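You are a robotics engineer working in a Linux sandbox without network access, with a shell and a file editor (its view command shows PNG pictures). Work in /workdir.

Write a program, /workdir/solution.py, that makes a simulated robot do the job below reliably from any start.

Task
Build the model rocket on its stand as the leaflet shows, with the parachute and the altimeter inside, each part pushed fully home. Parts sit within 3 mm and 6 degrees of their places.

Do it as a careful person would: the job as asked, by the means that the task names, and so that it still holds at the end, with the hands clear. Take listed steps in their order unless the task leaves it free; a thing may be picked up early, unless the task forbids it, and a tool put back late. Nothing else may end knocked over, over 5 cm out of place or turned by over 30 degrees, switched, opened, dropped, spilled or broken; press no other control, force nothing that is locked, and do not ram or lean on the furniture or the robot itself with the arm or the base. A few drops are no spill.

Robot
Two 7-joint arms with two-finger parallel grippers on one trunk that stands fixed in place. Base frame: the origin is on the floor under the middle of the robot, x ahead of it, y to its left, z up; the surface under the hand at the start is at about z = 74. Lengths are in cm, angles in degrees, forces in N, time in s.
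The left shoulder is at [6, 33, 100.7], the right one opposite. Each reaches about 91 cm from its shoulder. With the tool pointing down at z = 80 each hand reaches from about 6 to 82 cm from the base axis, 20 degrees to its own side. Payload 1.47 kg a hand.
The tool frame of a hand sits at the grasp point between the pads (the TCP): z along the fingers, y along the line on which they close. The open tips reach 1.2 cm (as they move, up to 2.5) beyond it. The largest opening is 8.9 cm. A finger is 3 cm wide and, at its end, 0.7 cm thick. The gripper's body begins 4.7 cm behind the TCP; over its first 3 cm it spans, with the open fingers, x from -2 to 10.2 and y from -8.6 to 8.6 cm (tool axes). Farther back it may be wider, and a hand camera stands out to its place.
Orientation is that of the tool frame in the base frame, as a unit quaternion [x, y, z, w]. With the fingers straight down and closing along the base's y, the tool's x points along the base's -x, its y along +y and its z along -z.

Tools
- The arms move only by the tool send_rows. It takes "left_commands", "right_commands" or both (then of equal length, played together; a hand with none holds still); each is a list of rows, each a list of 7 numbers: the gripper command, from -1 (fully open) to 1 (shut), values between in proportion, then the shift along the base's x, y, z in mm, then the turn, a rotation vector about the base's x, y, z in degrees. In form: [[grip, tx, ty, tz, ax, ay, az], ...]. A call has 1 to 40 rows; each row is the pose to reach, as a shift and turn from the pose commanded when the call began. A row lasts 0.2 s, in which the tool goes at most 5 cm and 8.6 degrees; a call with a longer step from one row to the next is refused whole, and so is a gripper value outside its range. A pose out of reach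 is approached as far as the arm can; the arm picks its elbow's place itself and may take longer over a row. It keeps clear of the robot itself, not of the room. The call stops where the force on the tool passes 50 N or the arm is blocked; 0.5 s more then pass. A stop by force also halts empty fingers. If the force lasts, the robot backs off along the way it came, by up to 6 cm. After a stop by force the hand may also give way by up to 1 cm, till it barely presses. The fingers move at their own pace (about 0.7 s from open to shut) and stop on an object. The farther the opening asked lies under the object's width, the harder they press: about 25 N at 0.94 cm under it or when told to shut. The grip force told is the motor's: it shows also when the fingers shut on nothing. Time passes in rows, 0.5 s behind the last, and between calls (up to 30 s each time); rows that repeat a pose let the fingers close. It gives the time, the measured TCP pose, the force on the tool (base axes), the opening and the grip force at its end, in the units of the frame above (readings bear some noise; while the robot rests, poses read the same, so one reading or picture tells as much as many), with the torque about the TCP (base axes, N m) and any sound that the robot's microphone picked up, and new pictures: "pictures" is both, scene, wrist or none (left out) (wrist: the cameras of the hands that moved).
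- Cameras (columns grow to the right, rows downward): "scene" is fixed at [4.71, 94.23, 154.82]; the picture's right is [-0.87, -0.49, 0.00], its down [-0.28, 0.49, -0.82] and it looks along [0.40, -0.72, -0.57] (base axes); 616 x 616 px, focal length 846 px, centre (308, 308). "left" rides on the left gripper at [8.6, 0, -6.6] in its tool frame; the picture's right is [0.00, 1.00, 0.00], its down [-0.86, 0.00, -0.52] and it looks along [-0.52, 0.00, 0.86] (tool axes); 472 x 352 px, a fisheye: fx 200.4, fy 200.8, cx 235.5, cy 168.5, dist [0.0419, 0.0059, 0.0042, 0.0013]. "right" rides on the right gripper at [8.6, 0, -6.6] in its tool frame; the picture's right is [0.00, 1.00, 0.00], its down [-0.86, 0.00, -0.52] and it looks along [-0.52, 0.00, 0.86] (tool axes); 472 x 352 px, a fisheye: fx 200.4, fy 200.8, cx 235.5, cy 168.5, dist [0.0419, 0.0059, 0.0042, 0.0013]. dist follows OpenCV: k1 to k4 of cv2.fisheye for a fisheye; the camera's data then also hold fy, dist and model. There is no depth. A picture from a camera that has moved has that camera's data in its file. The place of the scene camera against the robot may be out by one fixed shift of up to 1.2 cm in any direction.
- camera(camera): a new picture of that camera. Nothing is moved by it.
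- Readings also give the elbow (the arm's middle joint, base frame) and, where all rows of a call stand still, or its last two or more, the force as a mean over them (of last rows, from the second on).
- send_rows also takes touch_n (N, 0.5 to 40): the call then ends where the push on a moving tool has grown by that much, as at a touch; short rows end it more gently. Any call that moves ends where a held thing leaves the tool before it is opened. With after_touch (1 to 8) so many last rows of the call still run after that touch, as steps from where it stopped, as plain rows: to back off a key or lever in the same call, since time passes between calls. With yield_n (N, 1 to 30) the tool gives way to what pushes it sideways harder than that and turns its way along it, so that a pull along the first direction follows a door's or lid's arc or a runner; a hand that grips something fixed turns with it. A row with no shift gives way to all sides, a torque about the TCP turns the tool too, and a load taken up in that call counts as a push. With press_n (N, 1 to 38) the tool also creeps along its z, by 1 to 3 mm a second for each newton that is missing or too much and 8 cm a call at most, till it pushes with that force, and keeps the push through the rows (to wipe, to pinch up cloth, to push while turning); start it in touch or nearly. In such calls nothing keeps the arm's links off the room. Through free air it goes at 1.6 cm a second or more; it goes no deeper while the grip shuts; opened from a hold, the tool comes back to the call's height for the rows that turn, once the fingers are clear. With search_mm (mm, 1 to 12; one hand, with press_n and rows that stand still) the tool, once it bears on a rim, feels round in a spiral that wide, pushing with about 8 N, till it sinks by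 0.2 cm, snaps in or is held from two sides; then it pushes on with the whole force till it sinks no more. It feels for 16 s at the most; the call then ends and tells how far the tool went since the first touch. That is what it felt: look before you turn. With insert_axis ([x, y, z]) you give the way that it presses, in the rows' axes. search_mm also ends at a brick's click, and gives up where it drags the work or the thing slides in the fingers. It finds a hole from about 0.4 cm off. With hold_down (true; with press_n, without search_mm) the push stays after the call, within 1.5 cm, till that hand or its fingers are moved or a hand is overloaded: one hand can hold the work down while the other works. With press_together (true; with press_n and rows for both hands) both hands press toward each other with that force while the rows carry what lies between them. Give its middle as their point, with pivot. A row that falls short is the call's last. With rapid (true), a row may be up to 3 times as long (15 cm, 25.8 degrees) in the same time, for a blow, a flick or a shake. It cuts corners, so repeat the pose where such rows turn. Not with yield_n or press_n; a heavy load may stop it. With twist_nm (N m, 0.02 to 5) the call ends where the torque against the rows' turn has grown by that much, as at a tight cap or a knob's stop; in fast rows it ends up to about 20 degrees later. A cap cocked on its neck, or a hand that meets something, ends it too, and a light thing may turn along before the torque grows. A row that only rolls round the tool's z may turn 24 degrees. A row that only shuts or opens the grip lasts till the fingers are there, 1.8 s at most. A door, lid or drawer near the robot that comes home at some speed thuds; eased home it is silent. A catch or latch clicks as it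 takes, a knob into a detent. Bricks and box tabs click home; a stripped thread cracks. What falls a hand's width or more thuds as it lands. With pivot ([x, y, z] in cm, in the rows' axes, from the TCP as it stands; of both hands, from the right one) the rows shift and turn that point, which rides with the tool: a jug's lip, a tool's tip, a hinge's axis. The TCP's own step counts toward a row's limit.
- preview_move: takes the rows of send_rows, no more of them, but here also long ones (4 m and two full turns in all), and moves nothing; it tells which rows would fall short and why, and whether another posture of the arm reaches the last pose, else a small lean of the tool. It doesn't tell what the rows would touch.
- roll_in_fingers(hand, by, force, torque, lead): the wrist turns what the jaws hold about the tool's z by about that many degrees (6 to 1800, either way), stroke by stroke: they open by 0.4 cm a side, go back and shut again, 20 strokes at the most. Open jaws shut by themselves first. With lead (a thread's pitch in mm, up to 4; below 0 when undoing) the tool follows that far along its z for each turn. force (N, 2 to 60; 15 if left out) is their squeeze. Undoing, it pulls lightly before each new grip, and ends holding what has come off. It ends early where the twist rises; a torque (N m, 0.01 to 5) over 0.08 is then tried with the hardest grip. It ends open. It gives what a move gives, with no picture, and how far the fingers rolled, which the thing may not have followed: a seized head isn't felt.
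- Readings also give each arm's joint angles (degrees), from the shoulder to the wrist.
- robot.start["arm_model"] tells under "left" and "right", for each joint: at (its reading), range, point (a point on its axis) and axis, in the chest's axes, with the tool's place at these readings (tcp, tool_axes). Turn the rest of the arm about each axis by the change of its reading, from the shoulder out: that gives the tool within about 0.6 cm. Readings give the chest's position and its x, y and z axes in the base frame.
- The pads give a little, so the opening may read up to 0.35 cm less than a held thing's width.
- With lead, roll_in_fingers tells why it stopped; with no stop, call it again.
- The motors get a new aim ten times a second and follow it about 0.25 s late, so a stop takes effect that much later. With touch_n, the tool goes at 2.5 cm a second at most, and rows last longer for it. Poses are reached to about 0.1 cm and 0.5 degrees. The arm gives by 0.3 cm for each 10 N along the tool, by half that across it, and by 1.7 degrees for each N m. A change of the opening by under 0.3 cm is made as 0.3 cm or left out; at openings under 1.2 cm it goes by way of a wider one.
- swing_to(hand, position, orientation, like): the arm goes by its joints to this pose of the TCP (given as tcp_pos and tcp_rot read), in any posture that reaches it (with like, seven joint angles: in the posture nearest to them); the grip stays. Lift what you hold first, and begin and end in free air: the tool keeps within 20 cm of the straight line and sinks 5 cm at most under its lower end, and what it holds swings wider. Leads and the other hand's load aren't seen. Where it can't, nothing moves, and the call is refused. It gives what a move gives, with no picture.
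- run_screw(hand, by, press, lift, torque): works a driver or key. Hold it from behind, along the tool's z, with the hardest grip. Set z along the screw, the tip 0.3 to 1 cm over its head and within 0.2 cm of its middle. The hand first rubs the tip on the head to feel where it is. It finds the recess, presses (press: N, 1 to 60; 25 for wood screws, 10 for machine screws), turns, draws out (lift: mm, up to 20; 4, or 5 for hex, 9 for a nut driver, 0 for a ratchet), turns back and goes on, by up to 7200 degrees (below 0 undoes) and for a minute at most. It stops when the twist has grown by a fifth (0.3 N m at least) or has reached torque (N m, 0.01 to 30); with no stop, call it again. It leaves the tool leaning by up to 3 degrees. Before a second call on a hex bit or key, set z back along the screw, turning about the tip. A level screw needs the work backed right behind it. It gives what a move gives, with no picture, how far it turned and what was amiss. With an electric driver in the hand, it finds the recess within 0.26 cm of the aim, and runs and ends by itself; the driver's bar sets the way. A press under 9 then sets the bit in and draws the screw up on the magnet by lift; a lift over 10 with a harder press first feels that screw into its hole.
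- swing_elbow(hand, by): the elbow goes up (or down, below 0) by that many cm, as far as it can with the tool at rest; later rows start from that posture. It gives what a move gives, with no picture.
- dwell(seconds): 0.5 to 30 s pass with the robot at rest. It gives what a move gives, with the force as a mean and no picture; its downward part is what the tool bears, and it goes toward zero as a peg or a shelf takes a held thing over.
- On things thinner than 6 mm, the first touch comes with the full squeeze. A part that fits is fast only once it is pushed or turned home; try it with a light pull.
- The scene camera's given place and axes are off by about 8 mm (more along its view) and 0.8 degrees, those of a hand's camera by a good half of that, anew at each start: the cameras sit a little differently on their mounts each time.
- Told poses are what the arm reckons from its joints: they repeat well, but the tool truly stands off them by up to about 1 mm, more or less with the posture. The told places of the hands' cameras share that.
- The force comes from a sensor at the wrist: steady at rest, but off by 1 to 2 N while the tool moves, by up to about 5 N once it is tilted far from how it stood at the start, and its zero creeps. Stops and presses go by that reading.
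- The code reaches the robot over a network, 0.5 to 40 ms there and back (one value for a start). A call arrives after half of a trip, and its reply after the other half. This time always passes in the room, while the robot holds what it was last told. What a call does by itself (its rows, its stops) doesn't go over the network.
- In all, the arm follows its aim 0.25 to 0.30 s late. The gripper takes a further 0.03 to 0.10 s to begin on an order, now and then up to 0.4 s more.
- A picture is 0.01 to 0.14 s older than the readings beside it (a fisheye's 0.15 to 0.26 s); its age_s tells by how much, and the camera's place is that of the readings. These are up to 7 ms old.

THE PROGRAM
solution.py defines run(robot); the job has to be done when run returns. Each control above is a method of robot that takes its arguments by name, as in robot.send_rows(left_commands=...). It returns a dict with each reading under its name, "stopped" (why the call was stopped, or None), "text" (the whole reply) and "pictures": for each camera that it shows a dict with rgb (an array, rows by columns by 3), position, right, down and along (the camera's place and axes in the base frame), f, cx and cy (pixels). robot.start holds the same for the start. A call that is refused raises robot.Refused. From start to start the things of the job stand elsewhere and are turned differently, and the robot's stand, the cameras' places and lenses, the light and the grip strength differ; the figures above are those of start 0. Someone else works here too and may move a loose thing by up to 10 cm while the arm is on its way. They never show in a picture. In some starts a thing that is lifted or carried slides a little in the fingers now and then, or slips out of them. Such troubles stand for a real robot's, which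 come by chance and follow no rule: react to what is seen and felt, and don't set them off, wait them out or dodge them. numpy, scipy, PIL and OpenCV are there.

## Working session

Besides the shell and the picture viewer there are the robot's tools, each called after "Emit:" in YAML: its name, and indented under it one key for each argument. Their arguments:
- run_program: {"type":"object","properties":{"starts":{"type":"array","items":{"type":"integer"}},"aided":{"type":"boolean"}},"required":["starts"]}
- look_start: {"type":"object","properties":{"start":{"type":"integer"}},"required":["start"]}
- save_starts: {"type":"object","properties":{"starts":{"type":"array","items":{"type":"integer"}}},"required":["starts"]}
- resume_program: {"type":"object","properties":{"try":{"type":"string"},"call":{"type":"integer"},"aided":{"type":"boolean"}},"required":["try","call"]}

Start 0 reads:
time_s: 0.0
left_tcp_pos: [37.94, 33.48, 109.21]
left_tcp_rot: [0.0, 1.0, 0.002, 0.0]
left_wrist_force: [0.0, 0.0, 0.0]
left_moment: [0.0, 0.0, 0.0]
left_finger_gap: 8.88
left_gripper_force: 0.0
left_joint angles: [61.8, -45.7, -39.4, 122.8, -27.3, 95.0, -150.6]
left_elbow: [0.39, 50.5, 124.1]
right_tcp_pos: [46.12, -3.3, 104.19]
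right_tcp_rot: [0.003, 1.0, 0.0, 0.001]
right_wrist_force: [0.0, 0.0, 0.0]
right_moment: [0.0, 0.0, 0.0]
right_finger_gap: 8.88
right_gripper_force: 0.1
right_joint angles: [24.1, 3.9, 12.9, 100.2, -0.9, 76.0, -142.4]
right_elbow: [11.99, -29.01, 129.59]
chest position: [-0.0, -0.01, 100.69]
chest axes: [[1.0, 0.0, 0.0], [0.0, 1.0, 0.0], [0.0, 0.0, 1.0]]
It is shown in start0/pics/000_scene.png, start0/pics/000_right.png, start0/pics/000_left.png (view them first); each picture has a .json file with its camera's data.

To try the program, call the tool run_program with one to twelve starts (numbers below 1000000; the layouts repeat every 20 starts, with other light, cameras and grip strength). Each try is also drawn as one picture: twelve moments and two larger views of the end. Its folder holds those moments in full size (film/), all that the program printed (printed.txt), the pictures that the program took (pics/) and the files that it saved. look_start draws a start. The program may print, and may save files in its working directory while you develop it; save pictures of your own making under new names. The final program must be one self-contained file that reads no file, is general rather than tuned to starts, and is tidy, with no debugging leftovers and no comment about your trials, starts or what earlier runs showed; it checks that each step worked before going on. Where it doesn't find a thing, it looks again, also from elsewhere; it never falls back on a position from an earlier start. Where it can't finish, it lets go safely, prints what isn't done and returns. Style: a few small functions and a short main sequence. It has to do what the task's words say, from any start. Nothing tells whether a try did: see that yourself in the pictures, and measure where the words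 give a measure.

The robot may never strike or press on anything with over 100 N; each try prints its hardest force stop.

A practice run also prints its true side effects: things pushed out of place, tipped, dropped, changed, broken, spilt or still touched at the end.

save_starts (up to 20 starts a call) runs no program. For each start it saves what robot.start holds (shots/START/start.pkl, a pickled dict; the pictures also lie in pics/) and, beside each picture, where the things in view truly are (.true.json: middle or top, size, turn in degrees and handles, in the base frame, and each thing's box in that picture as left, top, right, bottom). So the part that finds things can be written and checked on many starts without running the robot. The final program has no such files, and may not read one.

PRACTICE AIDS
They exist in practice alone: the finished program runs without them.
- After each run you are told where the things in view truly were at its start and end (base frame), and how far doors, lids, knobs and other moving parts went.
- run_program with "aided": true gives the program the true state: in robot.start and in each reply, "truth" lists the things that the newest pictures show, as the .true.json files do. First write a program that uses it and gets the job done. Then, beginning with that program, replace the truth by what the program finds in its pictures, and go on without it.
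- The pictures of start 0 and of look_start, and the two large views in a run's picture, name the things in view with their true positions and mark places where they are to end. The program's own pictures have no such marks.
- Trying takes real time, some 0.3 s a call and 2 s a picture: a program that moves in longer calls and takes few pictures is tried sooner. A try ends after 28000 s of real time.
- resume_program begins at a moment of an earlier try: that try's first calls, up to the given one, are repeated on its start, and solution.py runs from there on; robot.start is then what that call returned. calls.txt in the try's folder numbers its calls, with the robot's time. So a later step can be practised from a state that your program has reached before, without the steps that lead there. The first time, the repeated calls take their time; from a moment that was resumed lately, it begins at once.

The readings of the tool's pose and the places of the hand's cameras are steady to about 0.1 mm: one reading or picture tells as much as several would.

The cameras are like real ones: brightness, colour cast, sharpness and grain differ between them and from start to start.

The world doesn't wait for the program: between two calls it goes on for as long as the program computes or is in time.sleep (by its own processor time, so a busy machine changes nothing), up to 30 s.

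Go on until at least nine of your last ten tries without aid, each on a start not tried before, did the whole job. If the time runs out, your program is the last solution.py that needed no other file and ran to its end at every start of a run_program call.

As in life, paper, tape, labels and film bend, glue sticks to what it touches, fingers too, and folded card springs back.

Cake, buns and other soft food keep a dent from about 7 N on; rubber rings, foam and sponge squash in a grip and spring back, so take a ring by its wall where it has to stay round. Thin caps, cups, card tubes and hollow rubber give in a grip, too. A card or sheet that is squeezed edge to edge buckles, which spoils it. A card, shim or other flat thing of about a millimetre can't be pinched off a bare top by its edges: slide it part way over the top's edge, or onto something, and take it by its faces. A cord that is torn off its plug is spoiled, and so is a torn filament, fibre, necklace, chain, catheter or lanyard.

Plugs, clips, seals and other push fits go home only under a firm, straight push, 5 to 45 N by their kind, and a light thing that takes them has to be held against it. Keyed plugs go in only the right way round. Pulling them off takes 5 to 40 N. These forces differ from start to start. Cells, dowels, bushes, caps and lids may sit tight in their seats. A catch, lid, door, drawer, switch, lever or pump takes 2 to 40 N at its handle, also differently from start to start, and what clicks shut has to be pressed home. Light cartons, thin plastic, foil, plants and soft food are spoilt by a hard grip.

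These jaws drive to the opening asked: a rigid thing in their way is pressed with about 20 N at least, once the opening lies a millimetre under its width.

```bash
cd /workdir; ls -laR . | head -50; cat start0/pics/*.json; nproc; free -g; python3 -c "import cv2, scipy, numpy; print(cv2.__version__, scipy.__version__, numpy.__version__)"; pip list 2>/dev/null
```

```text
.:
total 16
drwxr-xr-x  4 agent agent 4096 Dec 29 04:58 .
drwxr-xr-x 22 root  root  4096 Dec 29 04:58 ..
drwxr-xr-x  2 agent agent 4096 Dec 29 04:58 pics
drwxr-xr-x  3 agent agent 4096 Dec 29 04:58 start0

./pics:
total 8
drwxr-xr-x 2 agent agent 4096 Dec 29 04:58 .
drwxr-xr-x 4 agent agent 4096 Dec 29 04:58 ..

./start0:
total 12
drwxr-xr-x 3 agent agent 4096 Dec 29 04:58 .
drwxr-xr-x 4 agent agent 4096 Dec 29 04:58 ..
drwxr-xr-x 2 agent agent 4096 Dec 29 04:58 pics

./start0/pics:
total 964
drwxr-xr-x 2 agent agent   4096 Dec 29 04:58 .
drwxr-xr-x 3 agent agent   4096 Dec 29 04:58 ..
-rw-r--r-- 1 agent agent    269 Jan  1  1970 000_left.json
-rw-r--r-- 1 agent agent 238935 Jan  1  1970 000_left.png
-rw-r--r-- 1 agent agent    269 Jan  1  1970 000_right.json
-rw-r--r-- 1 agent agent 240370 Jan  1  1970 000_right.png
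-rw-r--r-- 1 agent agent    195 Jan  1  1970 000_scene.json
-rw-r--r-- 1 agent agent 482450 Jan  1  1970 000_scene.png
{"position": [29.23, 33.43, 115.77], "right": [-0.0007, 1.0, 0.0048], "down": [0.8559, -0.0019, 0.5173], "along": [0.5173, 0.0045, -0.8557], "f": 200.4, "cx": 235.5, "cy": 168.5, "fy": 200.8, "dist": [0.0419, 0.0059, 0.0042, 0.0013], "model": "fisheye", "age_s": 0.195}{"position": [37.57, -3.32, 110.81], "right": [0.0062, 1.0, 0.0021], "down": [0.8551, -0.0064, 0.5184], "along": [0.5184, -0.0014, -0.8551], "f": 200.4, "cx": 235.5, "cy": 168.5, "fy": 200.8, "dist": [0.0419, 0.0059, 0.0042, 0.0013], "model": "fisheye", "age_s": 0.197}{"position": [4.71, 94.23, 154.82], "right": [-0.8711, -0.4911, 0.0], "down": [-0.279, 0.4949, -0.8229], "along": [0.4042, -0.7168, -0.5682], "f": 846.2, "cx": 308.0, "cy": 308.0, "age_s": 0.092}2
               total        used        free      shared  buff/cache   available
Mem:               3           0           3           0           0           3
Swap:              0           0           0
4.12.0 1.16.1 2.3.5
```

View /workdir/start0/pics/000_scene.png

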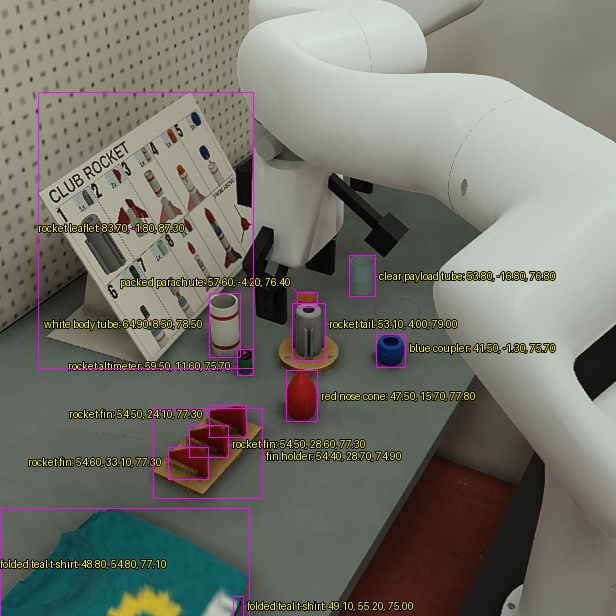

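View /workdir/start0/pics/000_right.png

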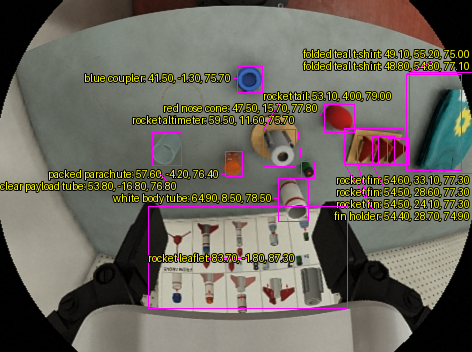

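View /workdir/start0/pics/000_left.png

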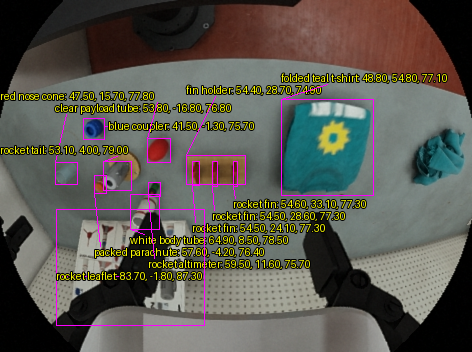

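Emit:
save_starts:
  starts: [0,1,2,3,4,5,6,7,8,9,10,11,12,13,14,15,16,17,18,19]

```text
shots/0: start.pkl, pics/000_scene.true.json, pics/000_right.true.json, pics/000_left.true.json
shots/1: start.pkl, pics/000_scene.true.json, pics/000_right.true.json, pics/000_left.true.json
shots/2: start.pkl, pics/000_scene.true.json, pics/000_right.true.json, pics/000_left.true.json
shots/3: start.pkl, pics/000_scene.true.json, pics/000_right.true.json, pics/000_left.true.json
shots/4: start.pkl, pics/000_scene.true.json, pics/000_right.true.json, pics/000_left.true.json
shots/5: start.pkl, pics/000_scene.true.json, pics/000_right.true.json, pics/000_left.true.json
shots/6: start.pkl, pics/000_scene.true.json, pics/000_right.true.json, pics/000_left.true.json
shots/7: start.pkl, pics/000_scene.true.json, pics/000_right.true.json, pics/000_left.true.json
shots/8: start.pkl, pics/000_scene.true.json, pics/000_right.true.json, pics/000_left.true.json
shots/9: start.pkl, pics/000_scene.true.json, pics/000_right.true.json, pics/000_left.true.json
shots/10: start.pkl, pics/000_scene.true.json, pics/000_right.true.json, pics/000_left.true.json
shots/11: start.pkl, pics/000_scene.true.json, pics/000_right.true.json, pics/000_left.true.json
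shots/12: start.pkl, pics/000_scene.true.json, pics/000_right.true.json, pics/000_left.true.json
shots/13: start.pkl, pics/000_scene.true.json, pics/000_right.true.json, pics/000_left.true.json
shots/14: start.pkl, pics/000_scene.true.json, pics/000_right.true.json, pics/000_left.true.json
shots/15: start.pkl, pics/000_scene.true.json, pics/000_right.true.json, pics/000_left.true.json
shots/16: start.pkl, pics/000_scene.true.json, pics/000_right.true.json, pics/000_left.true.json
shots/17: start.pkl, pics/000_scene.true.json, pics/000_right.true.json, pics/000_left.true.json
shots/18: start.pkl, pics/000_scene.true.json, pics/000_right.true.json, pics/000_left.true.json
shots/19: start.pkl, pics/000_scene.true.json, pics/000_right.true.json, pics/000_left.true.json
```

```bash
cd /workdir; ls shots/0 shots/0/pics; cat shots/0/pics/000_right.true.json; python3 -c "
import pickle
d=pickle.load(open('shots/0/start.pkl','rb'))
for k,v in d.items():
    if k=='pictures':
        for c,p in v.items(): print(c,{a:(b if a!='rgb' else b.shape) for a,b in p.items()})
    else: print(k,repr(v))
"
```

```text
shots/0:
pics
start.pkl

shots/0/pics:
000_left.json
000_left.png
000_left.true.json
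000_right.json
000_right.png
000_right.true.json
000_scene.json
000_scene.png
000_scene.true.json
{"time_s": 0.0, "things": [{"name": "rocket fin", "centre": [54.6, 33.1, 77.3], "size": [5.8, 0.8, 5.0], "yaw": -1.0, "tilt": 0, "foot_top_z": [74.8, 79.7], "box": [387, 138, 408, 164]}, {"name": "rocket fin", "centre": [54.5, 28.6, 77.3], "size": [5.8, 0.8, 5.0], "yaw": -1.0, "tilt": 0, "foot_top_z": [74.8, 79.7], "box": [372, 136, 394, 164]}, {"name": "rocket fin", "centre": [54.5, 24.1, 77.3], "size": [5.8, 0.8, 5.0], "yaw": -1.0, "tilt": 0, "foot_top_z": [74.8, 79.7], "box": [357, 135, 378, 163]}, {"name": "white body tube", "centre": [64.9, 8.5, 78.5], "size": [4.3, 4.3, 9.0], "yaw": 90.0, "tilt": 0, "foot_top_z": [74.0, 83.0], "box": [278, 178, 308, 221]}, {"name": "packed parachute", "centre": [57.6, -4.2, 76.4], "size": [3.3, 3.3, 4.8], "yaw": -96.0, "tilt": 0, "foot_top_z": [74.0, 78.8], "box": [225, 151, 242, 176]}, {"name": "blue coupler", "centre": [41.5, -1.3, 75.7], "size": [4.3, 4.3, 3.5], "yaw": 0.0, "tilt": 0, "foot_top_z": [74.0, 77.5], "box": [237, 66, 262, 92]}, {"name": "rocket altimeter", "centre": [59.5, 11.6, 75.7], "size": [2.2, 2.2, 3.4], "yaw": 178.0, "tilt": 0, "foot_top_z": [74.0, 77.4], "box": [301, 161, 314, 178]}, {"name": "clear payload tube", "centre": [53.8, -16.8, 76.8], "size": [4.3, 4.3, 5.6], "yaw": -74.0, "tilt": 0, "foot_top_z": [74.0, 79.6], "box": [152, 132, 181, 165]}, {"name": "red nose cone", "centre": [47.5, 15.7, 77.8], "size": [4.3, 4.3, 7.7], "yaw": -16.0, "tilt": 0, "foot_top_z": [74.0, 81.7], "box": [324, 104, 354, 132]}, {"name": "rocket tail", "centre": [53.1, 4.0, 79.0], "size": [4.9, 4.4, 7.6], "yaw": -90.0, "tilt": 0, "foot_top_z": [75.2, 82.8], "box": [263, 129, 295, 166]}, {"name": "fin holder", "centre": [54.4, 28.7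, 74.9], "size": [14.0, 8.0, 1.8], "yaw": -91.0, "tilt": 0, "foot_top_z": [74.0, 75.8], "box": [344, 128, 403, 164]}, {"name": "folded teal t-shirt", "centre": [48.8, 54.8, 77.1], "size": [21.5, 24.4, 2.1], "yaw": -89.0, "tilt": 0, "foot_top_z": [75.9, 78.3], "box": [409, 72, 480, 173]}, {"name": "folded teal t-shirt", "centre": [49.1, 55.2, 75.0], "size": [21.5, 24.4, 2.1], "yaw": -91.0, "tilt": 0, "foot_top_z": [73.8, 76.2], "box": [406, 74, 461, 170]}, {"name": "rocket leaflet", "centre": [83.7, -1.8, 87.3], "size": [42.0, 19.3, 26.5], "yaw": -85.0, "tilt": 0, "foot_top_z": [74.0, 100.5], "box": [148, 206, 347, 308]}]}stopped None
text 'time_s: 0.0\nleft_tcp_pos: [37.94, 33.48, 109.21]\nleft_tcp_rot: [0.0, 1.0, 0.002, 0.0]\nleft_wrist_force: [0.0, 0.0, 0.0]\nleft_moment: [0.0, 0.0, 0.0]\nleft_finger_gap: 8.88\nleft_gripper_force: 0.0\nleft_joint angles: [61.8, -45.7, -39.4, 122.8, -27.3, 95.0, -150.6]\nleft_elbow: [0.39, 50.5, 124.1]\nright_tcp_pos: [46.12, -3.3, 104.19]\nright_tcp_rot: [0.003, 1.0, 0.0, 0.001]\nright_wrist_force: [0.0, 0.0, 0.0]\nright_moment: [0.0, 0.0, 0.0]\nright_finger_gap: 8.88\nright_gripper_force: 0.1\nright_joint angles: [24.1, 3.9, 12.9, 100.2, -0.9, 76.0, -142.4]\nright_elbow: [11.99, -29.01, 129.59]\nchest position: [-0.0, -0.01, 100.69]\nchest axes: [[1.0, 0.0, 0.0], [0.0, 1.0, 0.0], [0.0, 0.0, 1.0]]'
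time_s 0.0
left_tcp_pos [37.94, 33.48, 109.21]
left_tcp_rot [0.0, 1.0, 0.002, 0.0]
left_wrist_force [0.0, 0.0, 0.0]
left_moment [0.0, 0.0, 0.0]
left_finger_gap 8.88
left_gripper_force 0.0
left_joint angles [61.8, -45.7, -39.4, 122.8, -27.3, 95.0, -150.6]
left_elbow [0.39, 50.5, 124.1]
right_tcp_pos [46.12, -3.3, 104.19]
right_tcp_rot [0.003, 1.0, 0.0, 0.001]
right_wrist_force [0.0, 0.0, 0.0]
right_moment [0.0, 0.0, 0.0]
right_finger_gap 8.88
right_gripper_force 0.1
right_joint angles [24.1, 3.9, 12.9, 100.2, -0.9, 76.0, -142.4]
right_elbow [11.99, -29.01, 129.59]
chest position [-0.0, -0.01, 100.69]
chest axes [[1.0, 0.0, 0.0], [0.0, 1.0, 0.0], [0.0, 0.0, 1.0]]
scene {'position': array([  4.71,  94.23, 154.82]), 'right': array([-0.8711, -0.4911,  0.    ]), 'down': array([-0.279 ,  0.4949, -0.8229]), 'along': array([ 0.4042, -0.7168, -0.5682]), 'f': 846.2, 'cx': 308.0, 'cy': 308.0, 'age_s': 0.092, 'rgb': (616, 616, 3)}
right {'position': array([ 37.57,  -3.32, 110.81]), 'right': array([0.0062, 1.    , 0.0021]), 'down': array([ 0.8551, -0.0064,  0.5184]), 'along': array([ 0.5184, -0.0014, -0.8551]), 'f': 200.4, 'cx': 235.5, 'cy': 168.5, 'fy': 200.8, 'dist': array([0.0419, 0.0059, 0.0042, 0.0013]), 'model': 'fisheye', 'age_s': 0.197, 'rgb': (352, 472, 3)}
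left {'position': array([ 29.23,  33.43, 115.77]), 'right': array([-7.0e-04,  1.0e+00,  4.8e-03]), 'down': array([ 0.8559, -0.0019,  0.5173]), 'along': array([ 0.5173,  0.0045, -0.8557]), 'f': 200.4, 'cx': 235.5, 'cy': 168.5, 'fy': 200.8, 'dist': array([0.0419, 0.0059, 0.0042, 0.0013]), 'model': 'fisheye', 'age_s': 0.195, 'rgb': (352, 472, 3)}
arm_model {'left': {'at': [61.81, -45.65, -39.41, 122.8, -27.27, 94.99, -150.6], 'range': [[-175.0, 175.0], [-116.0, 118.0], [-175.0, 175.0], [-3.0, 181.0], [-175.0, 175.0], [-95.0, 178.0], [-175.0, 175.0]], 'point': [[6.0, 33.0, 0.0], [6.0, 33.0, 0.0], [-3.9, 51.47, 20.48], [0.38, 50.54, 23.38], [31.32, 37.15, 33.19], [31.32, 37.15, 33.19], [37.95, 33.45, 23.48]], 'axis': [[0.0, 0.0, -1.0], [0.8814, 0.4724, 0.0], [0.3378, -0.6303, -0.699], [0.4713, 0.7561, -0.454], [-0.8678, 0.4894, -0.0858], [0.491, 0.8711, 0.0029], [-0.0003, -0.0031, 1.0]], 'slides': [False, False, False, False, False, False, False], 'tcp': [37.95, 33.49, 8.5], 'tool_axes': [[-1.0, 0.0001, -0.0003], [0.0001, 1.0, 0.0031], [0.0003, 0.0031, -1.0]]}, 'right': {'at': [24.07, 3.88, 12.94, 100.15, -0.92, 75.99, -142.41], 'range': [[-175.0, 175.0], [-116.0, 118.0], [-175.0, 175.0], [-3.0, 181.0], [-175.0, 175.0], [-95.0, 178.0], [-175.0, 175.0]], 'point': [[6.0, -33.0, 0.0], [6.0, -33.0, 0.0], [7.81, -32.19, 29.23], [11.99, -29.04, 28.89], [40.03, -7.91, 28.16], [40.03, -7.91, 28.16], [46.1, -3.31, 18.47]], 'axis': [[0.0, 0.0, 1.0], [-0.4078, 0.9131, 0.0], [0.0618, 0.0276, 0.9977], [-0.6014, 0.7988, 0.0151], [0.7732, 0.5867, -0.2408], [-0.6046, 0.7966, -0.0005], [0.0013, 0.0004, -1.0]], 'slides': [False, False, False, False, False, False, False], 'tcp': [46.12, -3.31, 3.49], 'tool_axes': [[-1.0, 0.0069, -0.0013], [0.0069, 1.0, 0.0004], [0.0013, 0.0004, -1.0]]}}
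```

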